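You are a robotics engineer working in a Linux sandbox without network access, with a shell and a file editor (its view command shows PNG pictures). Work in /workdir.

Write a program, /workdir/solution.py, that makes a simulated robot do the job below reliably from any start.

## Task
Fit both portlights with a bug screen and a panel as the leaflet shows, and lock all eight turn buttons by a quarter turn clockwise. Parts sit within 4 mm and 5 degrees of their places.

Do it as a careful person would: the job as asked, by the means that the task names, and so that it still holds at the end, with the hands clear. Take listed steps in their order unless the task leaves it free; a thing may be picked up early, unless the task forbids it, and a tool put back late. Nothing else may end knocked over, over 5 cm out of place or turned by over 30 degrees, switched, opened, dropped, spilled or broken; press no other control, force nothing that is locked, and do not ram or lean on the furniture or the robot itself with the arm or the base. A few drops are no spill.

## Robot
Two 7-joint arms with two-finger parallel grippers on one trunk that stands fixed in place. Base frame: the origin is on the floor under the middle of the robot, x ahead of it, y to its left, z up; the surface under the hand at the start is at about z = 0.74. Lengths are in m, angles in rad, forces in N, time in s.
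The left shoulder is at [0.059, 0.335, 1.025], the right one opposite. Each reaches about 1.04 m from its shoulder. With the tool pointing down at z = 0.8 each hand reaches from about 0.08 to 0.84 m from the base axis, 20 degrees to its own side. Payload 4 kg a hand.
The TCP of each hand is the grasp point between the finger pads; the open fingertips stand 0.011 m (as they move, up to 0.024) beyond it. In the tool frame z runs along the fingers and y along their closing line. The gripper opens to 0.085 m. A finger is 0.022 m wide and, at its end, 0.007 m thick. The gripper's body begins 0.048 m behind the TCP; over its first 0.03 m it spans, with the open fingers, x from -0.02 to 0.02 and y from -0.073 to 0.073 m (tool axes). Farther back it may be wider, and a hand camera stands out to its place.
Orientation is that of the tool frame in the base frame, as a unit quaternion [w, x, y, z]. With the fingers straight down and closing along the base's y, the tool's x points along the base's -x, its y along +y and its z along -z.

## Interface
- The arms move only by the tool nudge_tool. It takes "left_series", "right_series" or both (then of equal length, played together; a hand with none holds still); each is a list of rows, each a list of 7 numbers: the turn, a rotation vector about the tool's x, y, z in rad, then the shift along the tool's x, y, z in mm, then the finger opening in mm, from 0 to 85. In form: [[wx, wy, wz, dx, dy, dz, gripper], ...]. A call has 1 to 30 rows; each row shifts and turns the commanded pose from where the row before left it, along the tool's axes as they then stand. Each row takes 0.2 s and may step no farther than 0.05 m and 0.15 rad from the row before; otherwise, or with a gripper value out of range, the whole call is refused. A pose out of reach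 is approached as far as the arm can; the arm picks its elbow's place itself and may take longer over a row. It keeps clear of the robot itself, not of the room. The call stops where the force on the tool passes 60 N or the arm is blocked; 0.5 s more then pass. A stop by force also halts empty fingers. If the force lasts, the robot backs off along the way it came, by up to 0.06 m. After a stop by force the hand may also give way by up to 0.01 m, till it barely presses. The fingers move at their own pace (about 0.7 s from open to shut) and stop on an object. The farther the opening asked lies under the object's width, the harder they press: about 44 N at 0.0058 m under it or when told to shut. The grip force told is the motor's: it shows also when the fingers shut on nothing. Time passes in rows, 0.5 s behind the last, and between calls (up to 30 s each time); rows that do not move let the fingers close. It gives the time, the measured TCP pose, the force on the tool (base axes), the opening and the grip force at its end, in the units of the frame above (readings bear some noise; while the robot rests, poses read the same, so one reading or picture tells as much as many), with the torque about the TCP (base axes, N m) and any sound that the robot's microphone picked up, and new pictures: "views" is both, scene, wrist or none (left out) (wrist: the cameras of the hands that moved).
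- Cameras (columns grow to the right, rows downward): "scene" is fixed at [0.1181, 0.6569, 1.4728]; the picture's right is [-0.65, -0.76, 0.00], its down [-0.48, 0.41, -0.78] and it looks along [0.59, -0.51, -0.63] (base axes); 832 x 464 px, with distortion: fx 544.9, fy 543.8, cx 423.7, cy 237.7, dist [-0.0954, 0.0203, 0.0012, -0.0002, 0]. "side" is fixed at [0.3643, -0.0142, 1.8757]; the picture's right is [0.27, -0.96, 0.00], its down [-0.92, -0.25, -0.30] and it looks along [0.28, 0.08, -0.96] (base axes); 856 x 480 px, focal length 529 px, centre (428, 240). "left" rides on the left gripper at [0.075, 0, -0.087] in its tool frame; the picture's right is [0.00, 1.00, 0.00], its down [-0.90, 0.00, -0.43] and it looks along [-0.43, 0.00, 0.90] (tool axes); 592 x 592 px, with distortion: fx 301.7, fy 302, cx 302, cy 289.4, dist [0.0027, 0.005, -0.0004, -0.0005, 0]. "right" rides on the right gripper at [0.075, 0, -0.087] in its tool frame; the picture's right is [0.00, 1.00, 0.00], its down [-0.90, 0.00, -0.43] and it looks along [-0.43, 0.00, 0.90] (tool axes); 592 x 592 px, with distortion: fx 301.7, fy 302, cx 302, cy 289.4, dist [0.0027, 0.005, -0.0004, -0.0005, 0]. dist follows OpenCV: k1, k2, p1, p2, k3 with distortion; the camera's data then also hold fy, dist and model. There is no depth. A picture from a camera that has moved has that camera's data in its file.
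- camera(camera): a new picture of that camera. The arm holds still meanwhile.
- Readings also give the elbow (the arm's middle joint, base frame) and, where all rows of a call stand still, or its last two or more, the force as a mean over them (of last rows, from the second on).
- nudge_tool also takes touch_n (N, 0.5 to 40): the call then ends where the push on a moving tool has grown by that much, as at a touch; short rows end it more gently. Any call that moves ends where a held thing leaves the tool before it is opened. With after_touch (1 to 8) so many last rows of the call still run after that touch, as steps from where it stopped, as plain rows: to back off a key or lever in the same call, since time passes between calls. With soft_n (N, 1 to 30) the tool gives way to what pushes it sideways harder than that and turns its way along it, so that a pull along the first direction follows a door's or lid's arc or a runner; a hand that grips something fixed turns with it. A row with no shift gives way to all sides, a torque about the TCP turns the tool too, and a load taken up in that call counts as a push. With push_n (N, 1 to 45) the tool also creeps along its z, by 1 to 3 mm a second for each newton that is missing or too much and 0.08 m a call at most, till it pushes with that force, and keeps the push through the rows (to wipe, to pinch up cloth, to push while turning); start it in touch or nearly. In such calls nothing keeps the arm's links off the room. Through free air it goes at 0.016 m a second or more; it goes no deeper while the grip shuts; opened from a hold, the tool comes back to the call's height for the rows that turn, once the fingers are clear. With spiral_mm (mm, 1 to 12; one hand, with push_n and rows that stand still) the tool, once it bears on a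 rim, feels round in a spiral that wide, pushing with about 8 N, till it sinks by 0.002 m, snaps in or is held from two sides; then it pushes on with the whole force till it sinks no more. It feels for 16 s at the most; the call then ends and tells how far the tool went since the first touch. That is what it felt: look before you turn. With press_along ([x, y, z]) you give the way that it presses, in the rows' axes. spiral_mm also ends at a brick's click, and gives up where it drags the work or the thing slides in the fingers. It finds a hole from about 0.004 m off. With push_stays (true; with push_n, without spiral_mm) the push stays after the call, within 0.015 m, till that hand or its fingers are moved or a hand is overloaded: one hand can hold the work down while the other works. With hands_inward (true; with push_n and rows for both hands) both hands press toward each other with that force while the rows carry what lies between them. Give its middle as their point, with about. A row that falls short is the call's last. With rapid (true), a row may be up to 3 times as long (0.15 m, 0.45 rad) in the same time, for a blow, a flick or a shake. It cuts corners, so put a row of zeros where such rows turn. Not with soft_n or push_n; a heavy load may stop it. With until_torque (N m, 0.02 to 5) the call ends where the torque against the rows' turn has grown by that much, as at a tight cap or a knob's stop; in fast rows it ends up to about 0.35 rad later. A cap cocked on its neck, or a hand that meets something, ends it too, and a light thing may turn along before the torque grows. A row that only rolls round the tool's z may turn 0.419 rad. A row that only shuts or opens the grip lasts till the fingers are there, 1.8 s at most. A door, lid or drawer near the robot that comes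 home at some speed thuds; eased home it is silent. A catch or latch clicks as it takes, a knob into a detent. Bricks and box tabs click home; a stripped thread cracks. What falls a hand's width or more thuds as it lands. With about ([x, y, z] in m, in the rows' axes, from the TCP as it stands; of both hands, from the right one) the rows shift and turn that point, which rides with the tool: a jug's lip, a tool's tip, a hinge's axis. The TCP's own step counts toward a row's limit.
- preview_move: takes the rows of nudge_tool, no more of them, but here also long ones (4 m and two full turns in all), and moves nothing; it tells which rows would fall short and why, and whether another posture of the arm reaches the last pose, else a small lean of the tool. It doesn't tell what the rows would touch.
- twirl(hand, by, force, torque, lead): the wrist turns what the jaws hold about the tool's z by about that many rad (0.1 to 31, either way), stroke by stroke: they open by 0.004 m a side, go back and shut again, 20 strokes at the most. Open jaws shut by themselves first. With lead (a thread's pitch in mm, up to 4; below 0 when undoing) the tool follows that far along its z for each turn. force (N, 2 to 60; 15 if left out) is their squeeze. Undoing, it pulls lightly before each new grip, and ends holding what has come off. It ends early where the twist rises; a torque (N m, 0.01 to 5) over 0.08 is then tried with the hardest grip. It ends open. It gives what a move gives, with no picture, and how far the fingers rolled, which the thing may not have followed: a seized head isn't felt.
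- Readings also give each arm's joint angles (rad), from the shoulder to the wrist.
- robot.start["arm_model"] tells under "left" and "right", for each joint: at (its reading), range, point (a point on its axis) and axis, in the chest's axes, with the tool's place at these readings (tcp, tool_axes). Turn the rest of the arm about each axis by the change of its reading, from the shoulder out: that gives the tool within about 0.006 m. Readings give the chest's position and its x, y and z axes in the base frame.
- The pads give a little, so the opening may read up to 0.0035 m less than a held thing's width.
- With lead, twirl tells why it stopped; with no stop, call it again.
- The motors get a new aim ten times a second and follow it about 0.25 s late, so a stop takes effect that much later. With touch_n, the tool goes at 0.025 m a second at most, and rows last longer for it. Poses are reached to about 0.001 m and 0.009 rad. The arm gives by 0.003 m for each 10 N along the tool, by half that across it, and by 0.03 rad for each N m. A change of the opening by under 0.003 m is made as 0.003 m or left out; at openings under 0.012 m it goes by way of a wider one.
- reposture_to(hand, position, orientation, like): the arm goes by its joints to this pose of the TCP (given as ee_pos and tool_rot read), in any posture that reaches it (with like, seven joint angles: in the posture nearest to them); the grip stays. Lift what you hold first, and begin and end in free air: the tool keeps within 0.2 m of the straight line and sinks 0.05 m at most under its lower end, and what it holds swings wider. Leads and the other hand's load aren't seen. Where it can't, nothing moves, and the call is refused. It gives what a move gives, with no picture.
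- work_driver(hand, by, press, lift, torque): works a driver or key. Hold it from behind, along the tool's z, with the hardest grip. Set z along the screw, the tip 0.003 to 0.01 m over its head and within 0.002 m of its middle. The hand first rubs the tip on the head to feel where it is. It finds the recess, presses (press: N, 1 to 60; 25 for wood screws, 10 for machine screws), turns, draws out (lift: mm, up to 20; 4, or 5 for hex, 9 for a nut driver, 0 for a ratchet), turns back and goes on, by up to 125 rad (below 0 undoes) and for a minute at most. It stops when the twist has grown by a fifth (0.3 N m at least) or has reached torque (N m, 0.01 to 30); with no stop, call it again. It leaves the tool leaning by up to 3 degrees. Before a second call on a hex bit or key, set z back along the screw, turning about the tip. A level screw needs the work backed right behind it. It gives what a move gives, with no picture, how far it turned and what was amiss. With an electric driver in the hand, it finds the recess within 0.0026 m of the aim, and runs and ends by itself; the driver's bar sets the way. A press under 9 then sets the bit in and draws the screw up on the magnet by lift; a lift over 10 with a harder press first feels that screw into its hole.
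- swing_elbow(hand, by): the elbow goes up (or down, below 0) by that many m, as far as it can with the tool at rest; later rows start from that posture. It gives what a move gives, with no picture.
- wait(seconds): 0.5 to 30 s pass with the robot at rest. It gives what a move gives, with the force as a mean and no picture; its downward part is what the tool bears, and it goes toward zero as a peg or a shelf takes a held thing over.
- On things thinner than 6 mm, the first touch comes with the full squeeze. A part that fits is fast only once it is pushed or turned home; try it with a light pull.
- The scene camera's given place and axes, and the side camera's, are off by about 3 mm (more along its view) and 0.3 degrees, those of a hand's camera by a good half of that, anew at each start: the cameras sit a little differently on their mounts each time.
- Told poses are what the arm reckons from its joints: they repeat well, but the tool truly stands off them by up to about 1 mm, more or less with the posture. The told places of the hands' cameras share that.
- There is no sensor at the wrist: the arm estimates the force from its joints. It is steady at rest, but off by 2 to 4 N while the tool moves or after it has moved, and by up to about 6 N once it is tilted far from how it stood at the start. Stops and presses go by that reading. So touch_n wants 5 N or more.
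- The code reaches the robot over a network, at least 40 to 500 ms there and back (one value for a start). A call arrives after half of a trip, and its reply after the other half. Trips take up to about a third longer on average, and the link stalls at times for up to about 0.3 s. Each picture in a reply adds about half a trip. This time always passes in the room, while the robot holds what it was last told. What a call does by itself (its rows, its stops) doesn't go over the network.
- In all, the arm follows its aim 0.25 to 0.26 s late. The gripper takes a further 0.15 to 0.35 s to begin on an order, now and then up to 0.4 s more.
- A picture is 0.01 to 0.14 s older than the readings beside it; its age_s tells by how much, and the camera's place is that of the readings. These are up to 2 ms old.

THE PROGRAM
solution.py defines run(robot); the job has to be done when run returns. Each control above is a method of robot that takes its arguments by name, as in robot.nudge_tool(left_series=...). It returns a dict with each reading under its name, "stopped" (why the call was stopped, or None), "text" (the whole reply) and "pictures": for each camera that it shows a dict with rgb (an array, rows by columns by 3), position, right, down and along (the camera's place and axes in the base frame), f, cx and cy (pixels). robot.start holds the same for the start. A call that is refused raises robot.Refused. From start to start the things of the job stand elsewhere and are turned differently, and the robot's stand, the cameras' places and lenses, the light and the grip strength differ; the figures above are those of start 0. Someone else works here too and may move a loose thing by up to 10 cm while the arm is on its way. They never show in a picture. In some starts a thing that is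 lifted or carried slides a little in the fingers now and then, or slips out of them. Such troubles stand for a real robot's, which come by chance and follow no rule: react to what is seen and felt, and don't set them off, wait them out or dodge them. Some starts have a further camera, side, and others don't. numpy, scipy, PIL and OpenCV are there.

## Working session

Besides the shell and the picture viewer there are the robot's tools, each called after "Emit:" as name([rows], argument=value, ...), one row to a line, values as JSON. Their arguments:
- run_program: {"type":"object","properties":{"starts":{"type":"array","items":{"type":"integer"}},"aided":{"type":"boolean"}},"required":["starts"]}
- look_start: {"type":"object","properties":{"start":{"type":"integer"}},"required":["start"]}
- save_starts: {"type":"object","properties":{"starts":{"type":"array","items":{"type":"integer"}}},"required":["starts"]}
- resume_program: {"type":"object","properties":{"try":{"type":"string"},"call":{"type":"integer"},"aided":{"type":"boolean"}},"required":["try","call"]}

Start 0 reads:
time_s: 0.0
left_ee_pos: [0.4768, 0.2606, 1.0858]
left_tool_rot: [0.0, -0.001, 1.0, -0.001]
left_force: [0.0, 0.0, 0.0]
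left_torque: [0.0, 0.0, 0.0]
left_gripper_width: 0.0853
left_grasp_force: 0.0
left_joint angles: [-0.227, 0.312, -0.548, 1.405, 0.161, 1.468, 2.824]
left_elbow: [0.1818, 0.3639, 1.4261]
right_ee_pos: [0.5074, -0.195, 1.015]
right_tool_rot: [0.0, 0.0, 1.0, 0.0]
right_force: [0.0, 0.0, 0.0]
right_torque: [0.0, 0.0, 0.0]
right_gripper_width: 0.0853
right_grasp_force: 0.0
right_joint angles: [-0.241, 0.55, -0.888, 1.426, 0.428, 1.365, 2.48]
right_elbow: [0.2681, -0.389, 1.386]
chest position: [-0.0001, 0.0, 1.0248]
chest axes: [[1.0, 0.0, 0.0], [0.0, 1.0, 0.0], [0.0, 0.0, 1.0]]
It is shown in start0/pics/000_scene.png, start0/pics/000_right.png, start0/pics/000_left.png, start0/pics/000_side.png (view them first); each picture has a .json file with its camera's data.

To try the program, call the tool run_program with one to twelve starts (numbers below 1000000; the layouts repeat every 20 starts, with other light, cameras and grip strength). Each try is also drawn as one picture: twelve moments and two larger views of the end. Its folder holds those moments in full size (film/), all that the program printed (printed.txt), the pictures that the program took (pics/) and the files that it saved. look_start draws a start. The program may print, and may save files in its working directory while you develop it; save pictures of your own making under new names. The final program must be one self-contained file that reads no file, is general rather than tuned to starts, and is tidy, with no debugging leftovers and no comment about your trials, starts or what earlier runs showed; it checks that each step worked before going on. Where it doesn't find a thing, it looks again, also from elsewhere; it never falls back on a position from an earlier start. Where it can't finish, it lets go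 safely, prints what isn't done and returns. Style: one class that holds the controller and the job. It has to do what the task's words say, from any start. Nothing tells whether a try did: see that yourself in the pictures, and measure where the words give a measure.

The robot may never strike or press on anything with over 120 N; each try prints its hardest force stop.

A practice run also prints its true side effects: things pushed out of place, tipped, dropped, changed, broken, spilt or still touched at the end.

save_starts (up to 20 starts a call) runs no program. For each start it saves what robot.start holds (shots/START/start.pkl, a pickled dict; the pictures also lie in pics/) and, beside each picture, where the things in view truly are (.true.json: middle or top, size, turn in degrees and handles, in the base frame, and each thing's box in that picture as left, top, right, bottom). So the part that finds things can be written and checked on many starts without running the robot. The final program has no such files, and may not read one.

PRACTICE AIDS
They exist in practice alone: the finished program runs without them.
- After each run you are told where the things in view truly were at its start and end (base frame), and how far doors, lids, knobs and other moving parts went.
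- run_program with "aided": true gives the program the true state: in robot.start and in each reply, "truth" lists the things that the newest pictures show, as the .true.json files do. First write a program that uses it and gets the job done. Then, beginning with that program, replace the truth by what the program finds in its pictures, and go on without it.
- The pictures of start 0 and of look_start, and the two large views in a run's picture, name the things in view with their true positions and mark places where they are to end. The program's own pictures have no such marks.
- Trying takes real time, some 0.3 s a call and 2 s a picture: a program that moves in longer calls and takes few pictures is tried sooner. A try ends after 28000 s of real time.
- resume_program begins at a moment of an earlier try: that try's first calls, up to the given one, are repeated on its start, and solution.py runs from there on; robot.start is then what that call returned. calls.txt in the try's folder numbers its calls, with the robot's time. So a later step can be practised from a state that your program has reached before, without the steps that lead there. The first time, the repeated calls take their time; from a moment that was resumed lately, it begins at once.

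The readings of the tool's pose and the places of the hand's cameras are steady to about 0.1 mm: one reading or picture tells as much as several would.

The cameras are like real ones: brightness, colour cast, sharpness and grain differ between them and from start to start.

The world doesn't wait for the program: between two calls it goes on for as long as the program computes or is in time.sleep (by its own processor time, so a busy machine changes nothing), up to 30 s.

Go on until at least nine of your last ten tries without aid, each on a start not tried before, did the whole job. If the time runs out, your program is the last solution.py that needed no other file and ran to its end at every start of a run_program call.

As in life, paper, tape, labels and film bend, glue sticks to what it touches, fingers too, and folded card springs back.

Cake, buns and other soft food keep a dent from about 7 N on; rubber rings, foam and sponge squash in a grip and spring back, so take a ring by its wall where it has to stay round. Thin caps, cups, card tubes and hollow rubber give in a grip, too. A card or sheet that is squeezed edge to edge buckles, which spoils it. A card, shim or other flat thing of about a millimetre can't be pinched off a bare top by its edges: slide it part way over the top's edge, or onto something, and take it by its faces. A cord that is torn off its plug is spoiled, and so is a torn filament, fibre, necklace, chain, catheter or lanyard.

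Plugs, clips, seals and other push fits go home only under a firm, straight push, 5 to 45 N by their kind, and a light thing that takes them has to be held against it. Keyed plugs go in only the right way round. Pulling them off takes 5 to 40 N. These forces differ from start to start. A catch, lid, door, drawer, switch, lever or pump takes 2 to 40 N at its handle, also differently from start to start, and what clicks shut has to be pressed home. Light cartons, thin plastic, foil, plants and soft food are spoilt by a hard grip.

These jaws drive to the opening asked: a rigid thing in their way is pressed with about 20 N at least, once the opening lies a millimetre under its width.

```bash
cd /workdir; ls -laR . | head -60; cat start0/pics/*.json; nproc; free -g; python3 -c "import cv2, scipy, numpy; print(cv2.__version__, scipy.__version__, numpy.__version__)"
```

```text
.:
total 16
drwxr-xr-x  4 agent agent 4096 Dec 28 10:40 .
drwxr-xr-x 22 root  root  4096 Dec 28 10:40 ..
drwxr-xr-x  2 agent agent 4096 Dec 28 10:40 pics
drwxr-xr-x  3 agent agent 4096 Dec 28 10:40 start0

./pics:
total 8
drwxr-xr-x 2 agent agent 4096 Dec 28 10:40 .
drwxr-xr-x 4 agent agent 4096 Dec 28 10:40 ..

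./start0:
total 12
drwxr-xr-x 3 agent agent 4096 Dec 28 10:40 .
drwxr-xr-x 4 agent agent 4096 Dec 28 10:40 ..
drwxr-xr-x 2 agent agent 4096 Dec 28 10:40 pics

./start0/pics:
total 2144
drwxr-xr-x 2 agent agent   4096 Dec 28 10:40 .
drwxr-xr-x 3 agent agent   4096 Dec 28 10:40 ..
-rw-r--r-- 1 agent agent    272 Jan  1  1970 000_left.json
-rw-r--r-- 1 agent agent 478068 Jan  1  1970 000_left.png
-rw-r--r-- 1 agent agent    273 Jan  1  1970 000_right.json
-rw-r--r-- 1 agent agent 522122 Jan  1  1970 000_right.png
-rw-r--r-- 1 agent agent    278 Jan  1  1970 000_scene.json
-rw-r--r-- 1 agent agent 608158 Jan  1  1970 000_scene.png
-rw-r--r-- 1 agent agent    197 Jan  1  1970 000_side.json
-rw-r--r-- 1 agent agent 556054 Jan  1  1970 000_side.png
{"position": [0.4016, 0.2611, 1.1728], "right": [-0.0014, 1.0, -0.0005], "down": [0.9023, 0.0015, 0.431], "along": [0.431, 0.0002, -0.9023], "f": 301.7, "cx": 302.0, "cy": 289.4, "fy": 302.0, "dist": [0.0027, 0.005, -0.0004, -0.0005, 0], "model": "radial", "age_s": 0.028}{"position": [0.433, -0.1953, 1.1029], "right": [0.0007, 1.0, 0.0007], "down": [0.9025, -0.0009, 0.4305], "along": [0.4305, 0.0004, -0.9025], "f": 301.7, "cx": 302.0, "cy": 289.4, "fy": 302.0, "dist": [0.0027, 0.005, -0.0004, -0.0005, 0], "model": "radial", "age_s": 0.035}{"position": [0.1181, 0.6569, 1.4728], "right": [-0.6494, -0.7605, 0.0], "down": [-0.4771, 0.4074, -0.7787], "along": [0.5922, -0.5057, -0.6274], "f": 544.9, "cx": 423.7, "cy": 237.7, "fy": 543.8, "dist": [-0.0954, 0.0203, 0.0012, -0.0002, 0], "model": "radial", "age_s": 0.079}{"position": [0.3643, -0.0142, 1.8757], "right": [0.2661, -0.964, 0.0], "down": [-0.921, -0.2542, -0.2951], "along": [0.2844, 0.0785, -0.9555], "f": 529.0, "cx": 428.0, "cy": 240.0, "age_s": 0.061}2
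               total        used        free      shared  buff/cache   available
Mem:               3           0           3           0           0           3
Swap:              0           0           0
4.12.0 1.16.1 2.3.5
```

View /workdir/start0/pics/000_scene.png

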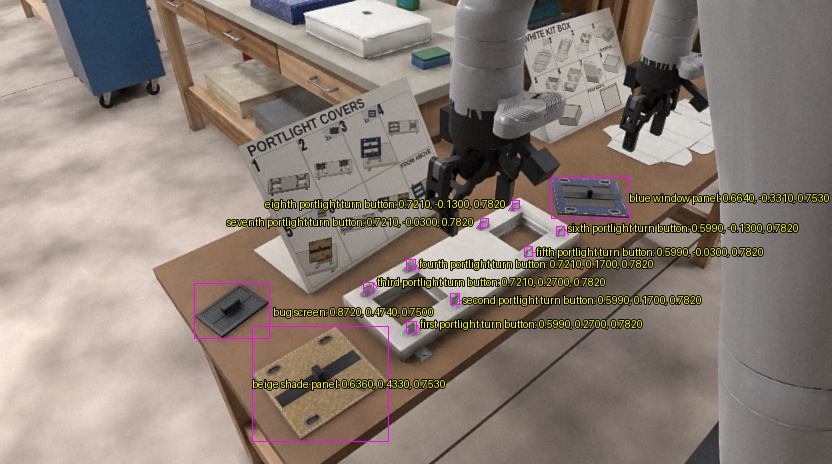

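View /workdir/start0/pics/000_right.png

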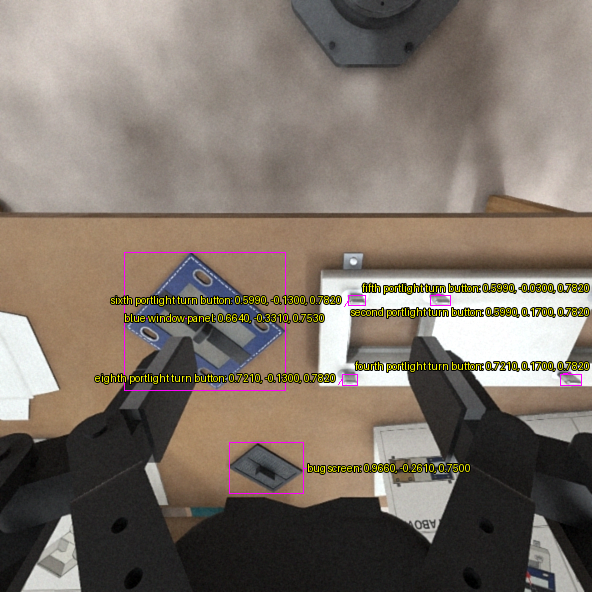

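View /workdir/start0/pics/000_left.png

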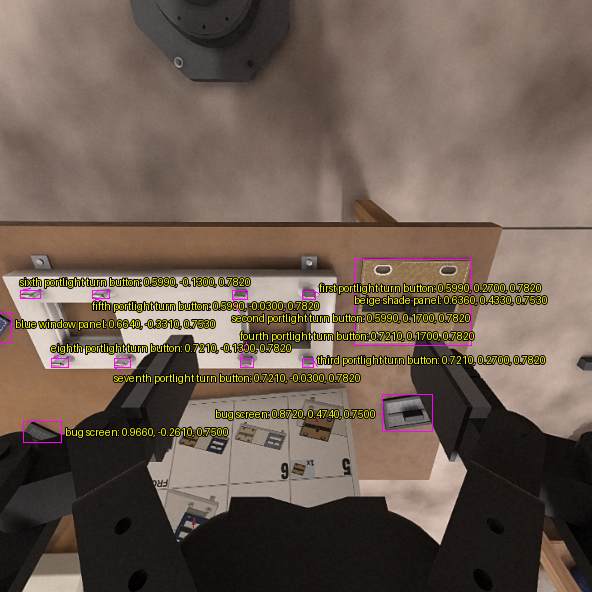

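View /workdir/start0/pics/000_side.png

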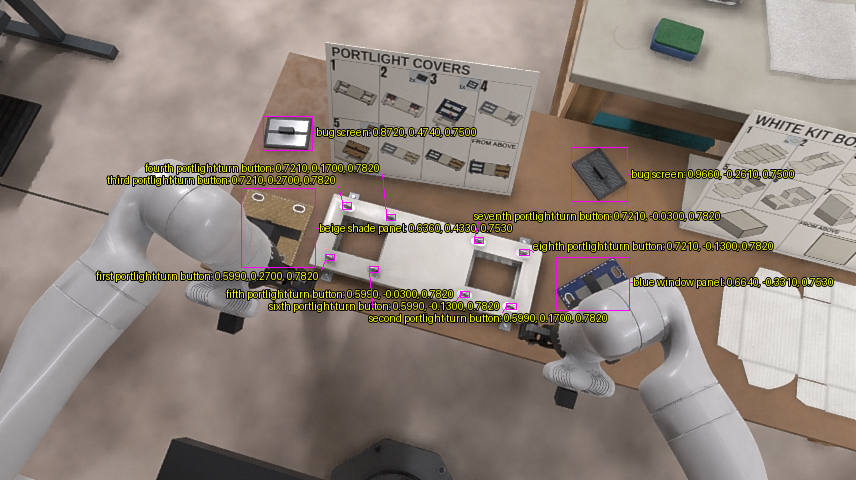

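Emit:
save_starts(starts=[0,1,2,3,4,5,6,7,8,9,10,11,12,13,14,15,16,17,18,19])

```text
shots/0: start.pkl, pics/000_scene.true.json, pics/000_right.true.json, pics/000_left.true.json, pics/000_side.true.json
shots/1: start.pkl, pics/000_scene.true.json, pics/000_right.true.json, pics/000_left.true.json, pics/000_side.true.json
shots/2: start.pkl, pics/000_scene.true.json, pics/000_right.true.json, pics/000_left.true.json, pics/000_side.true.json
shots/3: start.pkl, pics/000_scene.true.json, pics/000_right.true.json, pics/000_left.true.json, pics/000_side.true.json
shots/4: start.pkl, pics/000_scene.true.json, pics/000_right.true.json, pics/000_left.true.json, pics/000_side.true.json
shots/5: start.pkl, pics/000_scene.true.json, pics/000_right.true.json, pics/000_left.true.json, pics/000_side.true.json
shots/6: start.pkl, pics/000_scene.true.json, pics/000_right.true.json, pics/000_left.true.json, pics/000_side.true.json
shots/7: start.pkl, pics/000_scene.true.json, pics/000_right.true.json, pics/000_left.true.json, pics/000_side.true.json
shots/8: start.pkl, pics/000_scene.true.json, pics/000_right.true.json, pics/000_left.true.json, pics/000_side.true.json
shots/9: start.pkl, pics/000_scene.true.json, pics/000_right.true.json, pics/000_left.true.json, pics/000_side.true.json
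shots/10: start.pkl, pics/000_scene.true.json, pics/000_right.true.json, pics/000_left.true.json, pics/000_side.true.json
shots/11: start.pkl, pics/000_scene.true.json, pics/000_right.true.json, pics/000_left.true.json, pics/000_side.true.json
shots/12: start.pkl, pics/000_scene.true.json, pics/000_right.true.json, pics/000_left.true.json, pics/000_side.true.json
shots/13: start.pkl, pics/000_scene.true.json, pics/000_right.true.json, pics/000_left.true.json, pics/000_side.true.json
shots/14: start.pkl, pics/000_scene.true.json, pics/000_right.true.json, pics/000_left.true.json, pics/000_side.true.json
shots/15: start.pkl, pics/000_scene.true.json, pics/000_right.true.json, pics/000_left.true.json, pics/000_side.true.json
shots/16: start.pkl, pics/000_scene.true.json, pics/000_right.true.json, pics/000_left.true.json, pics/000_side.true.json
shots/17: start.pkl, pics/000_scene.true.json, pics/000_right.true.json, pics/000_left.true.json, pics/000_side.true.json
shots/18: start.pkl, pics/000_scene.true.json, pics/000_right.true.json, pics/000_left.true.json, pics/000_side.true.json
shots/19: start.pkl, pics/000_scene.true.json, pics/000_right.true.json, pics/000_left.true.json, pics/000_side.true.json
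```

```bash
cd /workdir; ls shots/0 shots/0/pics shots/1/pics; cat shots/0/pics/000_side.true.json; python3 -c "
import pickle
s=pickle.load(open('shots/0/start.pkl','rb'))
for k,v in s.items():
    if k=='pictures':
        for c,p in v.items(): print(c,{a:(b if a!='rgb' else b.shape) for a,b in p.items()})
    else: print(k,':',v)
"
```

```text
shots/0:
pics
start.pkl

shots/0/pics:
000_left.json
000_left.png
000_left.true.json
000_right.json
000_right.png
000_right.true.json
000_scene.json
000_scene.png
000_scene.true.json
000_side.json
000_side.png
000_side.true.json

shots/1/pics:
000_left.json
000_left.png
000_left.true.json
000_right.json
000_right.png
000_right.true.json
000_scene.json
000_scene.png
000_scene.true.json
000_side.json
000_side.png
000_side.true.json
{"time_s": 0.0, "things": [{"name": "bug screen", "centre": [0.872, 0.474, 0.75], "size": [0.108, 0.083, 0.021], "yaw": 102.0, "tilt": 0, "foot_top_z": [0.74, 0.761], "box": [263, 116, 312, 150]}, {"name": "blue window panel", "centre": [0.664, -0.331, 0.753], "size": [0.164, 0.154, 0.026], "yaw": 45.0, "tilt": 0, "foot_top_z": [0.74, 0.766], "box": [556, 257, 629, 310]}, {"name": "bug screen", "centre": [0.966, -0.261, 0.75], "size": [0.108, 0.083, 0.021], "yaw": -133.0, "tilt": 0, "foot_top_z": [0.74, 0.761], "box": [571, 147, 627, 201]}, {"name": "beige shade panel", "centre": [0.636, 0.433, 0.753], "size": [0.164, 0.154, 0.026], "yaw": -91.0, "tilt": 0, "foot_top_z": [0.74, 0.766], "box": [241, 188, 315, 267]}, {"name": "sixth portlight turn button", "centre": [0.599, -0.13, 0.782], "handles": [[0.599, -0.13, 0.783]], "moves": "turns", "axis": [0.0, 0.0, -1.0], "pivot": [0.599, -0.13, 0.776], "now": 0.0, "shut_open": [0.0, 90.0], "box": [506, 303, 516, 309]}, {"name": "fifth portlight turn button",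 "centre": [0.599, -0.03, 0.782], "handles": [[0.599, -0.03, 0.783]], "moves": "turns", "axis": [0.0, 0.0, -1.0], "pivot": [0.599, -0.03, 0.776], "now": 0.0, "shut_open": [0.0, 90.0], "box": [460, 291, 469, 297]}, {"name": "eighth portlight turn button", "centre": [0.721, -0.13, 0.782], "handles": [[0.721, -0.13, 0.783]], "moves": "turns", "axis": [0.0, 0.0, -1.0], "pivot": [0.721, -0.13, 0.776], "now": 0.0, "shut_open": [0.0, 90.0], "box": [519, 249, 529, 255]}, {"name": "first portlight turn button", "centre": [0.599, 0.27, 0.782], "handles": [[0.599, 0.27, 0.783]], "moves": "turns", "axis": [0.0, 0.0, -1.0], "pivot": [0.599, 0.27, 0.776], "now": 0.0, "shut_open": [0.0, 90.0], "box": [325, 254, 334, 260]}, {"name": "second portlight turn button", "centre": [0.599, 0.17, 0.782], "handles": [[0.599, 0.17, 0.783]], "moves": "turns", "axis": [0.0, 0.0, -1.0], "pivot": [0.599, 0.17, 0.776], "now": 0.0, "shut_open": [0.0, 90.0], "box": [369, 266, 378, 272]}, {"name": "seventh portlight turn button", "centre": [0.721, -0.03, 0.782], "handles": [[0.721, -0.03, 0.783]], "moves": "turns", "axis": [0.0, 0.0, -1.0], "pivot": [0.721, -0.03, 0.776], "now": 0.0, "shut_open": [0.0, 90.0], "box": [474, 237, 483, 243]}, {"name": "third portlight turn button", "centre": [0.721, 0.27, 0.782], "handles": [[0.721, 0.27, 0.783]], "moves": "turns", "axis": [0.0, 0.0, -1.0], "pivot": [0.721, 0.27, 0.776], "now": 0.0, "shut_open": [0.0, 90.0], "box": [342, 202, 351, 209]}, {"name": "fourth portlight turn button", "centre": [0.721, 0.17, 0.782], "handles": [[0.721, 0.17, 0.783]], "moves": "turns", "axis": [0.0, 0.0, -1.0], "pivot": [0.721, 0.17, 0.776], "now": 0.0, "shut_open": [0.0, 90.0], "box": [386, 214, 395, 220]}]}stopped : None
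text : time_s: 0.0
left_ee_pos: [0.4768, 0.2606, 1.0858]
left_tool_rot: [0.0, -0.001, 1.0, -0.001]
left_force: [0.0, 0.0, 0.0]
left_torque: [0.0, 0.0, 0.0]
left_gripper_width: 0.0853
left_grasp_force: 0.0
left_joint angles: [-0.227, 0.312, -0.548, 1.405, 0.161, 1.468, 2.824]
left_elbow: [0.1818, 0.3639, 1.4261]
right_ee_pos: [0.5074, -0.195, 1.015]
right_tool_rot: [0.0, 0.0, 1.0, 0.0]
right_force: [0.0, 0.0, 0.0]
right_torque: [0.0, 0.0, 0.0]
right_gripper_width: 0.0853
right_grasp_force: 0.0
right_joint angles: [-0.241, 0.55, -0.888, 1.426, 0.428, 1.365, 2.48]
right_elbow: [0.2681, -0.389, 1.386]
chest position: [-0.0001, 0.0, 1.0248]
chest axes: [[1.0, 0.0, 0.0], [0.0, 1.0, 0.0], [0.0, 0.0, 1.0]]
time_s : 0.0
left_ee_pos : [0.4768, 0.2606, 1.0858]
left_tool_rot : [0.0, -0.001, 1.0, -0.001]
left_force : [0.0, 0.0, 0.0]
left_torque : [0.0, 0.0, 0.0]
left_gripper_width : 0.0853
left_grasp_force : 0.0
left_joint angles : [-0.227, 0.312, -0.548, 1.405, 0.161, 1.468, 2.824]
left_elbow : [0.1818, 0.3639, 1.4261]
right_ee_pos : [0.5074, -0.195, 1.015]
right_tool_rot : [0.0, 0.0, 1.0, 0.0]
right_force : [0.0, 0.0, 0.0]
right_torque : [0.0, 0.0, 0.0]
right_gripper_width : 0.0853
right_grasp_force : 0.0
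right_joint angles : [-0.241, 0.55, -0.888, 1.426, 0.428, 1.365, 2.48]
right_elbow : [0.2681, -0.389, 1.386]
chest position : [-0.0001, 0.0, 1.0248]
chest axes : [[1.0, 0.0, 0.0], [0.0, 1.0, 0.0], [0.0, 0.0, 1.0]]
scene {'position': array([0.1181, 0.6569, 1.4728]), 'right': array([-0.6494, -0.7605,  0.    ]), 'down': array([-0.4771,  0.4074, -0.7787]), 'along': array([ 0.5922, -0.5057, -0.6274]), 'f': 544.9, 'cx': 423.7, 'cy': 237.7, 'fy': 543.8, 'dist': array([-0.0954,  0.0203,  0.0012, -0.0002,  0.    ]), 'model': 'radial', 'age_s': 0.079, 'rgb': (464, 832, 3)}
right {'position': array([ 0.433 , -0.1953,  1.1029]), 'right': array([7.e-04, 1.e+00, 7.e-04]), 'down': array([ 9.025e-01, -9.000e-04,  4.305e-01]), 'along': array([ 4.305e-01,  4.000e-04, -9.025e-01]), 'f': 301.7, 'cx': 302.0, 'cy': 289.4, 'fy': 302.0, 'dist': array([ 0.0027,  0.005 , -0.0004, -0.0005,  0.    ]), 'model': 'radial', 'age_s': 0.035, 'rgb': (592, 592, 3)}
left {'position': array([0.4016, 0.2611, 1.1728]), 'right': array([-1.4e-03,  1.0e+00, -5.0e-04]), 'down': array([0.9023, 0.0015, 0.431 ]), 'along': array([ 4.310e-01,  2.000e-04, -9.023e-01]), 'f': 301.7, 'cx': 302.0, 'cy': 289.4, 'fy': 302.0, 'dist': array([ 0.0027,  0.005 , -0.0004, -0.0005,  0.    ]), 'model': 'radial', 'age_s': 0.028, 'rgb': (592, 592, 3)}
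side {'position': array([ 0.3643, -0.0142,  1.8757]), 'right': array([ 0.2661, -0.964 ,  0.    ]), 'down': array([-0.921 , -0.2542, -0.2951]), 'along': array([ 0.2844,  0.0785, -0.9555]), 'f': 529.0, 'cx': 428.0, 'cy': 240.0, 'age_s': 0.061, 'rgb': (480, 856, 3)}
arm_model : {'left': {'at': [-0.22637, 0.31241, -0.54751, 1.40499, 0.16057, 1.46835, 2.82394], 'range': [[-3.05433, 3.05433], [-2.19911, 2.19911], [-3.05433, 3.05433], [0.03491, 2.53073], [-3.05433, 3.05433], [-2.04204, 2.04204], [-3.05433, 3.05433]], 'point': [[0.06, 0.33, -0.1284], [0.0588, 0.3352, 0.0], [0.1204, 0.356, 0.2002], [0.1815, 0.3645, 0.4014], [0.3767, 0.294, 0.3812], [0.4768, 0.2611, 0.3705], [0.4768, 0.2608, 0.203]], 'axis': [[0.0, 0.0, -1.0], [-0.2245, 0.9745, 0.0], [0.2995, 0.069, 0.9516], [0.2911, 0.9432, -0.16], [0.9456, -0.3091, -0.1017], [0.3106, 0.9505, -0.001], [0.0002, -0.0011, -1.0]], 'slides': [False, False, False, False, False, False, False], 'tcp': [0.4769, 0.2606, 0.061], 'tool_axes': [[-1.0, -0.0018, -0.0002], [-0.0018, 1.0, -0.0011], [0.0002, -0.0011, -1.0]]}, 'right': {'at': [-0.24103, 0.55013, -0.88785, 1.42663, 0.42691, 1.36555, 2.48099], 'range': [[-3.05433, 3.05433], [-2.19911, 2.19911], [-3.05433, 3.05433], [0.03491, 2.53073], [-3.05433, 3.05433], [-2.04204, 2.04204], [-3.05433, 3.05433]], 'point': [[0.06, -0.33, -0.1284], [0.0587, -0.3352, 0.0], [0.164, -0.3677, 0.1793], [0.2677, -0.389, 0.3612], [0.4257, -0.259, 0.3213], [0.5075, -0.1952, 0.2997], [0.5074, -0.1951, 0.1322]], 'axis': [[0.0, 0.0, 1.0], [0.2388, 0.9711, 0.0], [-0.5077, 0.1248, -0.8524], [-0.4915, 0.7707, 0.4056], [-0.7732, -0.6005, 0.2041], [-0.6133, 0.7898, 0.0002], [0.0004, 0.0, 1.0]], 'slides': [False, False, False, False, False, False, False], 'tcp': [0.5073, -0.1951, -0.0098], 'tool_axes': [[-1.0, 0.0004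, 0.0004], [0.0004, 1.0, 0.0], [-0.0004, 0.0, -1.0]]}}
```

```bash
cd /workdir; mkdir -p dev; cat > dev/summ.py <<'E'
import json,glob,pickle,numpy as np
for s in range(20):
    th={}
    for f in glob.glob(f'shots/{s}/pics/*.true.json'):
        for t in json.load(open(f))['things']:
            th[(t['name'],tuple(t['centre']))]=t
    st=pickle.load(open(f'shots/{s}/start.pkl','rb'))
    print('==',s,list(st['pictures']),st['left_ee_pos'],st['right_ee_pos'],st['chest position'],st['pictures']['scene']['position'])
    for k,t in sorted(th.items()):
        if 'button' in k[0] and not k[0].startswith(('first','eighth','third','fifth')): continue
        print('   ',k,t.get('size'),t.get('yaw'),t.get('foot_top_z'),t.get('now'))
E
python3 dev/summ.py
```

```text
== 0 ['scene', 'right', 'left', 'side'] [0.4768, 0.2606, 1.0858] [0.5074, -0.195, 1.015] [-0.0001, 0.0, 1.0248] [0.1181 0.6569 1.4728]
    ('beige shade panel', (0.636, 0.433, 0.753)) [0.164, 0.154, 0.026] -91.0 [0.74, 0.766] None
    ('blue window panel', (0.664, -0.331, 0.753)) [0.164, 0.154, 0.026] 45.0 [0.74, 0.766] None
    ('bug screen', (0.872, 0.474, 0.75)) [0.108, 0.083, 0.021] 102.0 [0.74, 0.761] None
    ('bug screen', (0.966, -0.261, 0.75)) [0.108, 0.083, 0.021] -133.0 [0.74, 0.761] None
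    ('eighth portlight turn button', (0.721, -0.13, 0.782)) None None None 0.0
    ('fifth portlight turn button', (0.599, -0.03, 0.782)) None None None 0.0
    ('first portlight turn button', (0.599, 0.27, 0.782)) None None None 0.0
    ('third portlight turn button', (0.721, 0.27, 0.782)) None None None 0.0
== 1 ['scene', 'right', 'left', 'side'] [0.5032, 0.2045, 1.0548] [0.4338, -0.154, 1.0749] [-0.0001, -0.0, 1.0248] [ 0.3632 -0.6493  1.6518]
    ('beige shade panel', (0.617, 0.334, 0.753)) [0.164, 0.154, 0.026] -83.0 [0.74, 0.766] None
    ('blue window panel', (0.639, -0.423, 0.753)) [0.164, 0.154, 0.026] -97.0 [0.74, 0.766] None
    ('bug screen', (0.825, 0.335, 0.75)) [0.108, 0.083, 0.021] -137.0 [0.74, 0.761] None
    ('bug screen', (0.866, -0.327, 0.75)) [0.108, 0.083, 0.021] -134.0 [0.74, 0.761] None
    ('eighth portlight turn button', (0.721, -0.23, 0.782)) None None None 0.0
    ('fifth portlight turn button', (0.599, -0.13, 0.782)) None None None 0.0
    ('first portlight turn button', (0.599, 0.17, 0.782)) None None None 0.0
    ('third portlight turn button', (0.721, 0.17, 0.782)) None None None 0.0
== 2 ['scene', 'right', 'left', 'side'] [0.3279, 0.5537, 1.0711] [0.464, -0.2835, 1.0973] [-0.0, -0.0001, 1.0247] [0.2157 0.5602 1.7673]
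    ('beige shade panel', (0.68, 0.312, 0.753)) [0.164, 0.154, 0.026] -76.0 [0.74, 0.766] None
    ('blue window panel', (0.641, -0.423, 0.753)) [0.164, 0.154, 0.026] -162.0 [0.74, 0.766] None
    ('bug screen', (0.839, -0.418, 0.75)) [0.108, 0.083, 0.021] -106.0 [0.74, 0.761] None
    ('bug screen', (0.852, 0.325, 0.75)) [0.108, 0.083, 0.021] 6.0 [0.74, 0.761] None
    ('eighth portlight turn button', (0.721, -0.23, 0.782)) None None None 0.0
    ('fifth portlight turn button', (0.599, -0.13, 0.782)) None None None 0.0
== 3 ['scene', 'right', 'left', 'side'] [0.3781, 0.6786, 0.9892] [0.4958, -0.2223, 0.9914] [0.0001, 0.0001, 1.0247] [ 0.8547 -0.7072  1.6281]
    ('beige shade panel', (0.647, 0.398, 0.753)) [0.164, 0.154, 0.026] -91.0 [0.74, 0.766] None
    ('blue window panel', (0.621, -0.373, 0.753)) [0.164, 0.154, 0.026] -94.0 [0.74, 0.766] None
    ('bug screen', (0.896, -0.268, 0.75)) [0.108, 0.083, 0.021] 172.0 [0.74, 0.761] None
    ('bug screen', (0.896, 0.433, 0.75)) [0.108, 0.083, 0.021] 37.0 [0.74, 0.761] None
    ('eighth portlight turn button', (0.721, -0.13, 0.782)) None None None 0.0
    ('fifth portlight turn button', (0.599, -0.03, 0.782)) None None None 0.0
== 4 ['scene', 'right', 'left', 'side'] [0.4674, 0.2779, 1.0575] [0.4409, -0.1302, 1.042] [-0.0002, 0.0001, 1.0248] [ 0.3541 -0.7637  1.3924]
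    ('beige shade panel', (0.663, 0.424, 0.753)) [0.164, 0.154, 0.026] -137.0 [0.74, 0.766] None
    ('blue window panel', (0.621, -0.353, 0.753)) [0.164, 0.154, 0.026] 83.0 [0.74, 0.766] None
    ('bug screen', (0.834, -0.275, 0.75)) [0.108, 0.083, 0.021] -62.0 [0.74, 0.761] None
    ('bug screen', (0.886, 0.374, 0.75)) [0.108, 0.083, 0.021] 107.0 [0.74, 0.761] None
    ('eighth portlight turn button', (0.721, -0.13, 0.782)) None None None 0.0
    ('fifth portlight turn button', (0.599, -0.03, 0.782)) None None None 0.0
    ('first portlight turn button', (0.599, 0.27, 0.782)) None None None 0.0
    ('third portlight turn button', (0.721, 0.27, 0.782)) None None None 0.0
== 5 ['scene', 'right', 'left', 'side'] [0.4979, 0.2182, 1.0283] [0.508, -0.1936, 1.0294] [0.0, -0.0001, 1.0248] [ 1.2554 -0.4954  1.5558]
    ('beige shade panel', (0.679, 0.427, 0.753)) [0.164, 0.154, 0.026] -143.0 [0.74, 0.766] None
    ('blue window panel', (0.654, -0.386, 0.753)) [0.164, 0.154, 0.026] 161.0 [0.74, 0.766] None
    ('bug screen', (0.854, -0.339, 0.75)) [0.108, 0.083, 0.021] 20.0 [0.74, 0.761] None
    ('bug screen', (0.889, 0.387, 0.75)) [0.108, 0.083, 0.021] 177.0 [0.74, 0.761] None
    ('eighth portlight turn button', (0.721, -0.13, 0.782)) None None None 0.0
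    ('fifth portlight turn button', (0.599, -0.03, 0.782)) None None None 0.0
    ('first portlight turn button', (0.599, 0.27, 0.782)) None None None 0.0
    ('third portlight turn button', (0.721, 0.27, 0.782)) None None None 0.0
== 6 ['scene', 'right', 'left', 'side'] [0.4441, 0.1186, 1.0388] [0.4277, -0.1688, 1.0851] [0.0001, -0.0, 1.025] [-0.1527 -1.0878  1.9867]
    ('beige shade panel', (0.64, 0.316, 0.753)) [0.164, 0.154, 0.026] -102.0 [0.74, 0.766] None
    ('blue window panel', (0.653, -0.381, 0.753)) [0.164, 0.154, 0.026] -167.0 [0.74, 0.766] None
    ('bug screen', (0.84, -0.393, 0.75)) [0.108, 0.083, 0.021] -15.0 [0.74, 0.761] None
    ('bug screen', (0.86, 0.289, 0.75)) [0.108, 0.083, 0.021] -135.0 [0.74, 0.761] None
    ('eighth portlight turn button', (0.721, -0.23, 0.782)) None None None 0.0
    ('fifth portlight turn button', (0.599, -0.13, 0.782)) None None None 0.0
    ('first portlight turn button', (0.599, 0.17, 0.782)) None None None 0.0
    ('third portlight turn button', (0.721, 0.17, 0.782)) None None None 0.0
== 7 ['scene', 'right', 'left', 'side'] [0.4951, 0.2236, 1.0295] [0.5068, -0.1967, 0.9948] [0.0001, 0.0002, 1.0247] [0.2182 1.0025 1.5671]
    ('beige shade panel', (0.65, 0.329, 0.753)) [0.164, 0.154, 0.026] 175.0 [0.74, 0.766] None
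    ('blue window panel', (0.659, -0.388, 0.753)) [0.164, 0.154, 0.026] 104.0 [0.74, 0.766] None
    ('bug screen', (0.823, 0.339, 0.75)) [0.108, 0.083, 0.021] 103.0 [0.74, 0.761] None
    ('bug screen', (0.925, -0.3, 0.75)) [0.108, 0.083, 0.021] 95.0 [0.74, 0.761] None
    ('eighth portlight turn button', (0.721, -0.23, 0.782)) None None None 0.0
    ('fifth portlight turn button', (0.599, -0.13, 0.782)) None None None 0.0
    ('first portlight turn button', (0.599, 0.17, 0.782)) None None None 0.0
    ('third portlight turn button', (0.721, 0.17, 0.782)) None None None 0.0
== 8 ['scene', 'right', 'left', 'side'] [0.4299, 0.1623, 1.0896] [0.4396, -0.1356, 1.0967] [0.0001, 0.0001, 1.0247] [ 0.5069 -0.5793  1.6313]
    ('beige shade panel', (0.657, 0.436, 0.753)) [0.164, 0.154, 0.026] -83.0 [0.74, 0.766] None
    ('blue window panel', (0.618, -0.291, 0.753)) [0.164, 0.154, 0.026] -85.0 [0.74, 0.766] None
    ('bug screen', (0.799, -0.328, 0.75)) [0.108, 0.083, 0.021] 78.0 [0.74, 0.761] None
    ('bug screen', (0.953, 0.325, 0.75)) [0.108, 0.083, 0.021] -79.0 [0.74, 0.761] None
    ('eighth portlight turn button', (0.721, -0.13, 0.782)) None None None 0.0
    ('fifth portlight turn button', (0.599, -0.03, 0.782)) None None None 0.0
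    ('first portlight turn button', (0.599, 0.27, 0.782)) None None None 0.0
    ('third portlight turn button', (0.721, 0.27, 0.782)) None None None 0.0
== 9 ['scene', 'right', 'left', 'side'] [0.5395, 0.0639, 1.0852] [0.5043, -0.3727, 1.0266] [0.0, -0.0002, 1.0248] [0.8635 0.4885 1.5932]
    ('beige shade panel', (0.629, 0.201, 0.753)) [0.164, 0.154, 0.026] -83.0 [0.74, 0.766] None
    ('blue window panel', (0.638, -0.509, 0.753)) [0.164, 0.154, 0.026] -97.0 [0.74, 0.766] None
    ('bug screen', (0.805, -0.508, 0.75)) [0.108, 0.083, 0.021] 179.0 [0.74, 0.761] None
    ('bug screen', (0.914, 0.126, 0.75)) [0.108, 0.083, 0.021] 46.0 [0.74, 0.761] None
    ('eighth portlight turn button', (0.721, -0.33, 0.782)) None None None 0.0
    ('fifth portlight turn button', (0.599, -0.23, 0.782)) None None None 0.0
    ('first portlight turn button', (0.599, 0.07, 0.782)) None None None 0.0
    ('third portlight turn button', (0.721, 0.07, 0.782)) None None None 0.0
== 10 ['scene', 'right', 'left', 'side'] [0.4222, 0.1822, 1.0659] [0.5155, -0.1748, 1.0095] [-0.0002, -0.0, 1.0247] [0.4151 0.5845 1.6186]
    ('beige shade panel', (0.637, 0.348, 0.753)) [0.164, 0.154, 0.026] 177.0 [0.74, 0.766] None
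    ('blue window panel', (0.635, -0.326, 0.753)) [0.164, 0.154, 0.026] 174.0 [0.74, 0.766] None
    ('bug screen', (0.829, -0.378, 0.75)) [0.108, 0.083, 0.021] -84.0 [0.74, 0.761] None
    ('bug screen', (0.848, 0.276, 0.75)) [0.108, 0.083, 0.021] 75.0 [0.74, 0.761] None
    ('eighth portlight turn button', (0.721, -0.18, 0.782)) None None None 0.0
    ('fifth portlight turn button', (0.599, -0.08, 0.782)) None None None 0.0
    ('first portlight turn button', (0.599, 0.22, 0.782)) None None None 0.0
    ('third portlight turn button', (0.721, 0.22, 0.782)) None None None 0.0
== 11 ['scene', 'right', 'left', 'side'] [0.4317, 0.1582, 1.064] [0.4751, -0.264, 1.0759] [0.0001, -0.0001, 1.0248] [ 0.4991 -0.8468  1.5184]
    ('beige shade panel', (0.723, 0.311, 0.753)) [0.164, 0.154, 0.026] -93.0 [0.74, 0.766] None
    ('blue window panel', (0.65, -0.406, 0.753)) [0.164, 0.154, 0.026] -61.0 [0.74, 0.766] None
    ('bug screen', (0.823, -0.368, 0.75)) [0.108, 0.083, 0.021] 84.0 [0.74, 0.761] None
    ('bug screen', (0.934, 0.316, 0.75)) [0.108, 0.083, 0.021] 105.0 [0.74, 0.761] None
    ('eighth portlight turn button', (0.721, -0.23, 0.782)) None None None 0.0
    ('fifth portlight turn button', (0.599, -0.13, 0.782)) None None None 0.0
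    ('first portlight turn button', (0.599, 0.17, 0.782)) None None None 0.0
    ('third portlight turn button', (0.721, 0.17, 0.782)) None None None 0.0
== 12 ['scene', 'right', 'left', 'side'] [0.5102, 0.2762, 1.0237] [0.5184, -0.1635, 1.0091] [0.0001, 0.0001, 1.025] [1.1016 0.8278 1.4723]
    ('beige shade panel', (0.66, 0.408, 0.753)) [0.164, 0.154, 0.026] -95.0 [0.74, 0.766] None
    ('blue window panel', (0.61, -0.384, 0.753)) [0.164, 0.154, 0.026] 11.0 [0.74, 0.766] None
    ('bug screen', (0.819, -0.203, 0.75)) [0.108, 0.083, 0.021] -19.0 [0.74, 0.761] None
    ('bug screen', (0.93, 0.451, 0.75)) [0.108, 0.083, 0.021] 150.0 [0.74, 0.761] None
    ('eighth portlight turn button', (0.721, -0.13, 0.782)) None None None 0.0
    ('fifth portlight turn button', (0.599, -0.03, 0.782)) None None None 0.0
    ('first portlight turn button', (0.599, 0.27, 0.782)) None None None 0.0
    ('portlight leaflet', (0.876, 0.16, 0.873)) [0.42, 0.193, 0.265] -92.0 [0.74, 1.005] None
    ('third portlight turn button', (0.721, 0.27, 0.782)) None None None 0.0
== 13 ['scene', 'right', 'left', 'side'] [0.4524, 0.0819, 1.0346] [0.4577, -0.2934, 1.0643] [-0.0001, -0.0, 1.0249] [0.1186 0.9015 1.598 ]
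    ('beige shade panel', (0.605, 0.27, 0.753)) [0.164, 0.154, 0.026] -89.0 [0.74, 0.766] None
    ('blue window panel', (0.658, -0.442, 0.753)) [0.164, 0.154, 0.026] -101.0 [0.74, 0.766] None
    ('bug screen', (0.839, -0.493, 0.75)) [0.108, 0.083, 0.021] -1.0 [0.74, 0.761] None
    ('bug screen', (0.846, 0.198, 0.75)) [0.108, 0.083, 0.021] 89.0 [0.74, 0.761] None
    ('eighth portlight turn button', (0.721, -0.28, 0.782)) None None None 0.0
    ('fifth portlight turn button', (0.599, -0.18, 0.782)) None None None 0.0
    ('first portlight turn button', (0.599, 0.12, 0.782)) None None None 0.0
    ('third portlight turn button', (0.721, 0.12, 0.782)) None None None 0.0
== 14 ['scene', 'right', 'left', 'side'] [0.2926, 0.5887, 1.0712] [0.4433, -0.1226, 1.0659] [0.0, -0.0002, 1.0247] [0.3571 0.9821 1.4487]
    ('beige shade panel', (0.638, 0.41, 0.753)) [0.164, 0.154, 0.026] -178.0 [0.74, 0.766] None
    ('blue window panel', (0.684, -0.407, 0.753)) [0.164, 0.154, 0.026] 89.0 [0.74, 0.766] None
    ('bug screen', (0.833, 0.445, 0.75)) [0.108, 0.083, 0.021] 21.0 [0.74, 0.761] None
    ('bug screen', (0.909, -0.232, 0.75)) [0.108, 0.083, 0.021] 7.0 [0.74, 0.761] None
    ('eighth portlight turn button', (0.721, -0.13, 0.782)) None None None 0.0
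    ('fifth portlight turn button', (0.599, -0.03, 0.782)) None None None 0.0
== 15 ['scene', 'right', 'left', 'side'] [0.523, 0.1467, 1.018] [0.5133, -0.358, 1.0153] [-0.0001, 0.0, 1.0247] [ 0.113  -0.6538  1.526 ]
    ('beige shade panel', (0.607, 0.271, 0.753)) [0.164, 0.154, 0.026] -90.0 [0.74, 0.766] None
    ('blue window panel', (0.645, -0.486, 0.753)) [0.164, 0.154, 0.026] -26.0 [0.74, 0.766] None
    ('bug screen', (0.826, 0.208, 0.75)) [0.108, 0.083, 0.021] 172.0 [0.74, 0.761] None
    ('bug screen', (0.864, -0.436, 0.75)) [0.108, 0.083, 0.021] -61.0 [0.74, 0.761] None
    ('eighth portlight turn button', (0.721, -0.28, 0.782)) None None None 0.0
    ('fifth portlight turn button', (0.599, -0.18, 0.782)) None None None 0.0
    ('first portlight turn button', (0.599, 0.12, 0.782)) None None None 0.0
    ('third portlight turn button', (0.721, 0.12, 0.782)) None None None 0.0
== 16 ['scene', 'right', 'left', 'side'] [0.4173, 0.1932, 1.0892] [0.5128, -0.182, 1.0336] [-0.0001, -0.0, 1.0249] [0.3935 0.8206 1.4138]
    ('beige shade panel', (0.634, 0.41, 0.753)) [0.164, 0.154, 0.026] 14.0 [0.74, 0.766] None
    ('blue window panel', (0.648, -0.358, 0.753)) [0.164, 0.154, 0.026] -117.0 [0.74, 0.766] None
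    ('bug screen', (0.92, 0.366, 0.75)) [0.108, 0.083, 0.021] -113.0 [0.74, 0.761] None
    ('bug screen', (0.932, -0.301, 0.75)) [0.108, 0.083, 0.021] 172.0 [0.74, 0.761] None
    ('eighth portlight turn button', (0.721, -0.13, 0.782)) None None None 0.0
    ('fifth portlight turn button', (0.599, -0.03, 0.782)) None None None 0.0
    ('first portlight turn button', (0.599, 0.27, 0.782)) None None None 0.0
    ('third portlight turn button', (0.721, 0.27, 0.782)) None None None 0.0
== 17 ['scene', 'right', 'left', 'side'] [0.4821, 0.2511, 1.0814] [0.5036, -0.2048, 1.0102] [0.0, 0.0001, 1.0248] [ 0.5589 -0.8312  1.4357]
    ('beige shade panel', (0.648, 0.409, 0.753)) [0.164, 0.154, 0.026] 77.0 [0.74, 0.766] None
    ('blue window panel', (0.617, -0.313, 0.753)) [0.164, 0.154, 0.026] 106.0 [0.74, 0.766] None
    ('bug screen', (0.896, 0.446, 0.75)) [0.108, 0.083, 0.021] 53.0 [0.74, 0.761] None
    ('bug screen', (0.899, -0.335, 0.75)) [0.108, 0.083, 0.021] -129.0 [0.74, 0.761] None
    ('eighth portlight turn button', (0.721, -0.13, 0.782)) None None None 0.0
    ('fifth portlight turn button', (0.599, -0.03, 0.782)) None None None 0.0
    ('first portlight turn button', (0.599, 0.27, 0.782)) None None None 0.0
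    ('third portlight turn button', (0.721, 0.27, 0.782)) None None None 0.0
== 18 ['scene', 'right', 'left', 'side'] [0.4115, 0.2046, 1.0919] [0.431, -0.1599, 1.0893] [0.0, -0.0003, 1.0248] [0.3134 0.6684 1.5628]
    ('beige shade panel', (0.646, 0.365, 0.753)) [0.164, 0.154, 0.026] 70.0 [0.74, 0.766] None
    ('blue window panel', (0.666, -0.322, 0.753)) [0.164, 0.154, 0.026] 165.0 [0.74, 0.766] None
    ('bug screen', (0.876, 0.393, 0.75)) [0.108, 0.083, 0.021] 40.0 [0.74, 0.761] None
    ('bug screen', (0.92, -0.295, 0.75)) [0.108, 0.083, 0.021] -48.0 [0.74, 0.761] None
    ('eighth portlight turn button', (0.721, -0.18, 0.782)) None None None 0.0
    ('fifth portlight turn button', (0.599, -0.08, 0.782)) None None None 0.0
    ('first portlight turn button', (0.599, 0.22, 0.782)) None None None 0.0
    ('third portlight turn button', (0.721, 0.22, 0.782)) None None None 0.0
== 19 ['scene', 'right', 'left', 'side'] [0.5162, 0.1722, 1.0223] [0.4047, -0.2184, 1.0914] [-0.0001, 0.0002, 1.0248] [ 0.7314 -0.8781  1.6438]
    ('beige shade panel', (0.597, 0.276, 0.753)) [0.164, 0.154, 0.026] -96.0 [0.74, 0.766] None
    ('blue window panel', (0.635, -0.541, 0.753)) [0.164, 0.154, 0.026] -77.0 [0.74, 0.766] None
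    ('bug screen', (0.836, -0.472, 0.75)) [0.108, 0.083, 0.021] -125.0 [0.74, 0.761] None
    ('bug screen', (0.849, 0.282, 0.75)) [0.108, 0.083, 0.021] -34.0 [0.74, 0.761] None
    ('eighth portlight turn button', (0.721, -0.28, 0.782)) None None None 0.0
    ('fifth portlight turn button', (0.599, -0.18, 0.782)) None None None 0.0
    ('first portlight turn button', (0.599, 0.12, 0.782)) None None None 0.0
    ('third portlight turn button', (0.721, 0.12, 0.782)) None None None 0.0
```

```bash
cd /workdir; cat > dev/mont.py <<'E'
import sys,cv2,numpy as np,os
def mont(files,out,cols,scale=1.0,labels=None):
    ims=[cv2.imread(f) if isinstance(f,str) else f for f in files]
    ims=[cv2.resize(i,None,fx=scale,fy=scale,interpolation=cv2.INTER_AREA if scale<1 else cv2.INTER_CUBIC) for i in ims]
    h=max(i.shape[0] for i in ims);w=max(i.shape[1] for i in ims)
    rows=(len(ims)+cols-1)//cols
    M=np.zeros((rows*h,cols*w,3),np.uint8)
    for k,i in enumerate(ims):
        if i.ndim==2: i=cv2.cvtColor(i,cv2.COLOR_GRAY2BGR)
        r,c=divmod(k,cols);M[r*h:r*h+i.shape[0],c*w:c*w+i.shape[1]]=i
        if labels: cv2.putText(M,str(labels[k]),(c*w+4,r*h+18),0,0.6,(0,255,255),2)
    cv2.imwrite(out,M)
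E
cd dev; python3 -c "
from mont import *
mont([f'../shots/{s}/pics/000_scene.png' for s in range(0,10)],'m1.png',2,1,list(range(10)))
mont([f'../shots/{s}/pics/000_scene.png' for s in range(10,20)],'m2.png',2,1,list(range(10,20)))
"
```

```text
(no output)
```

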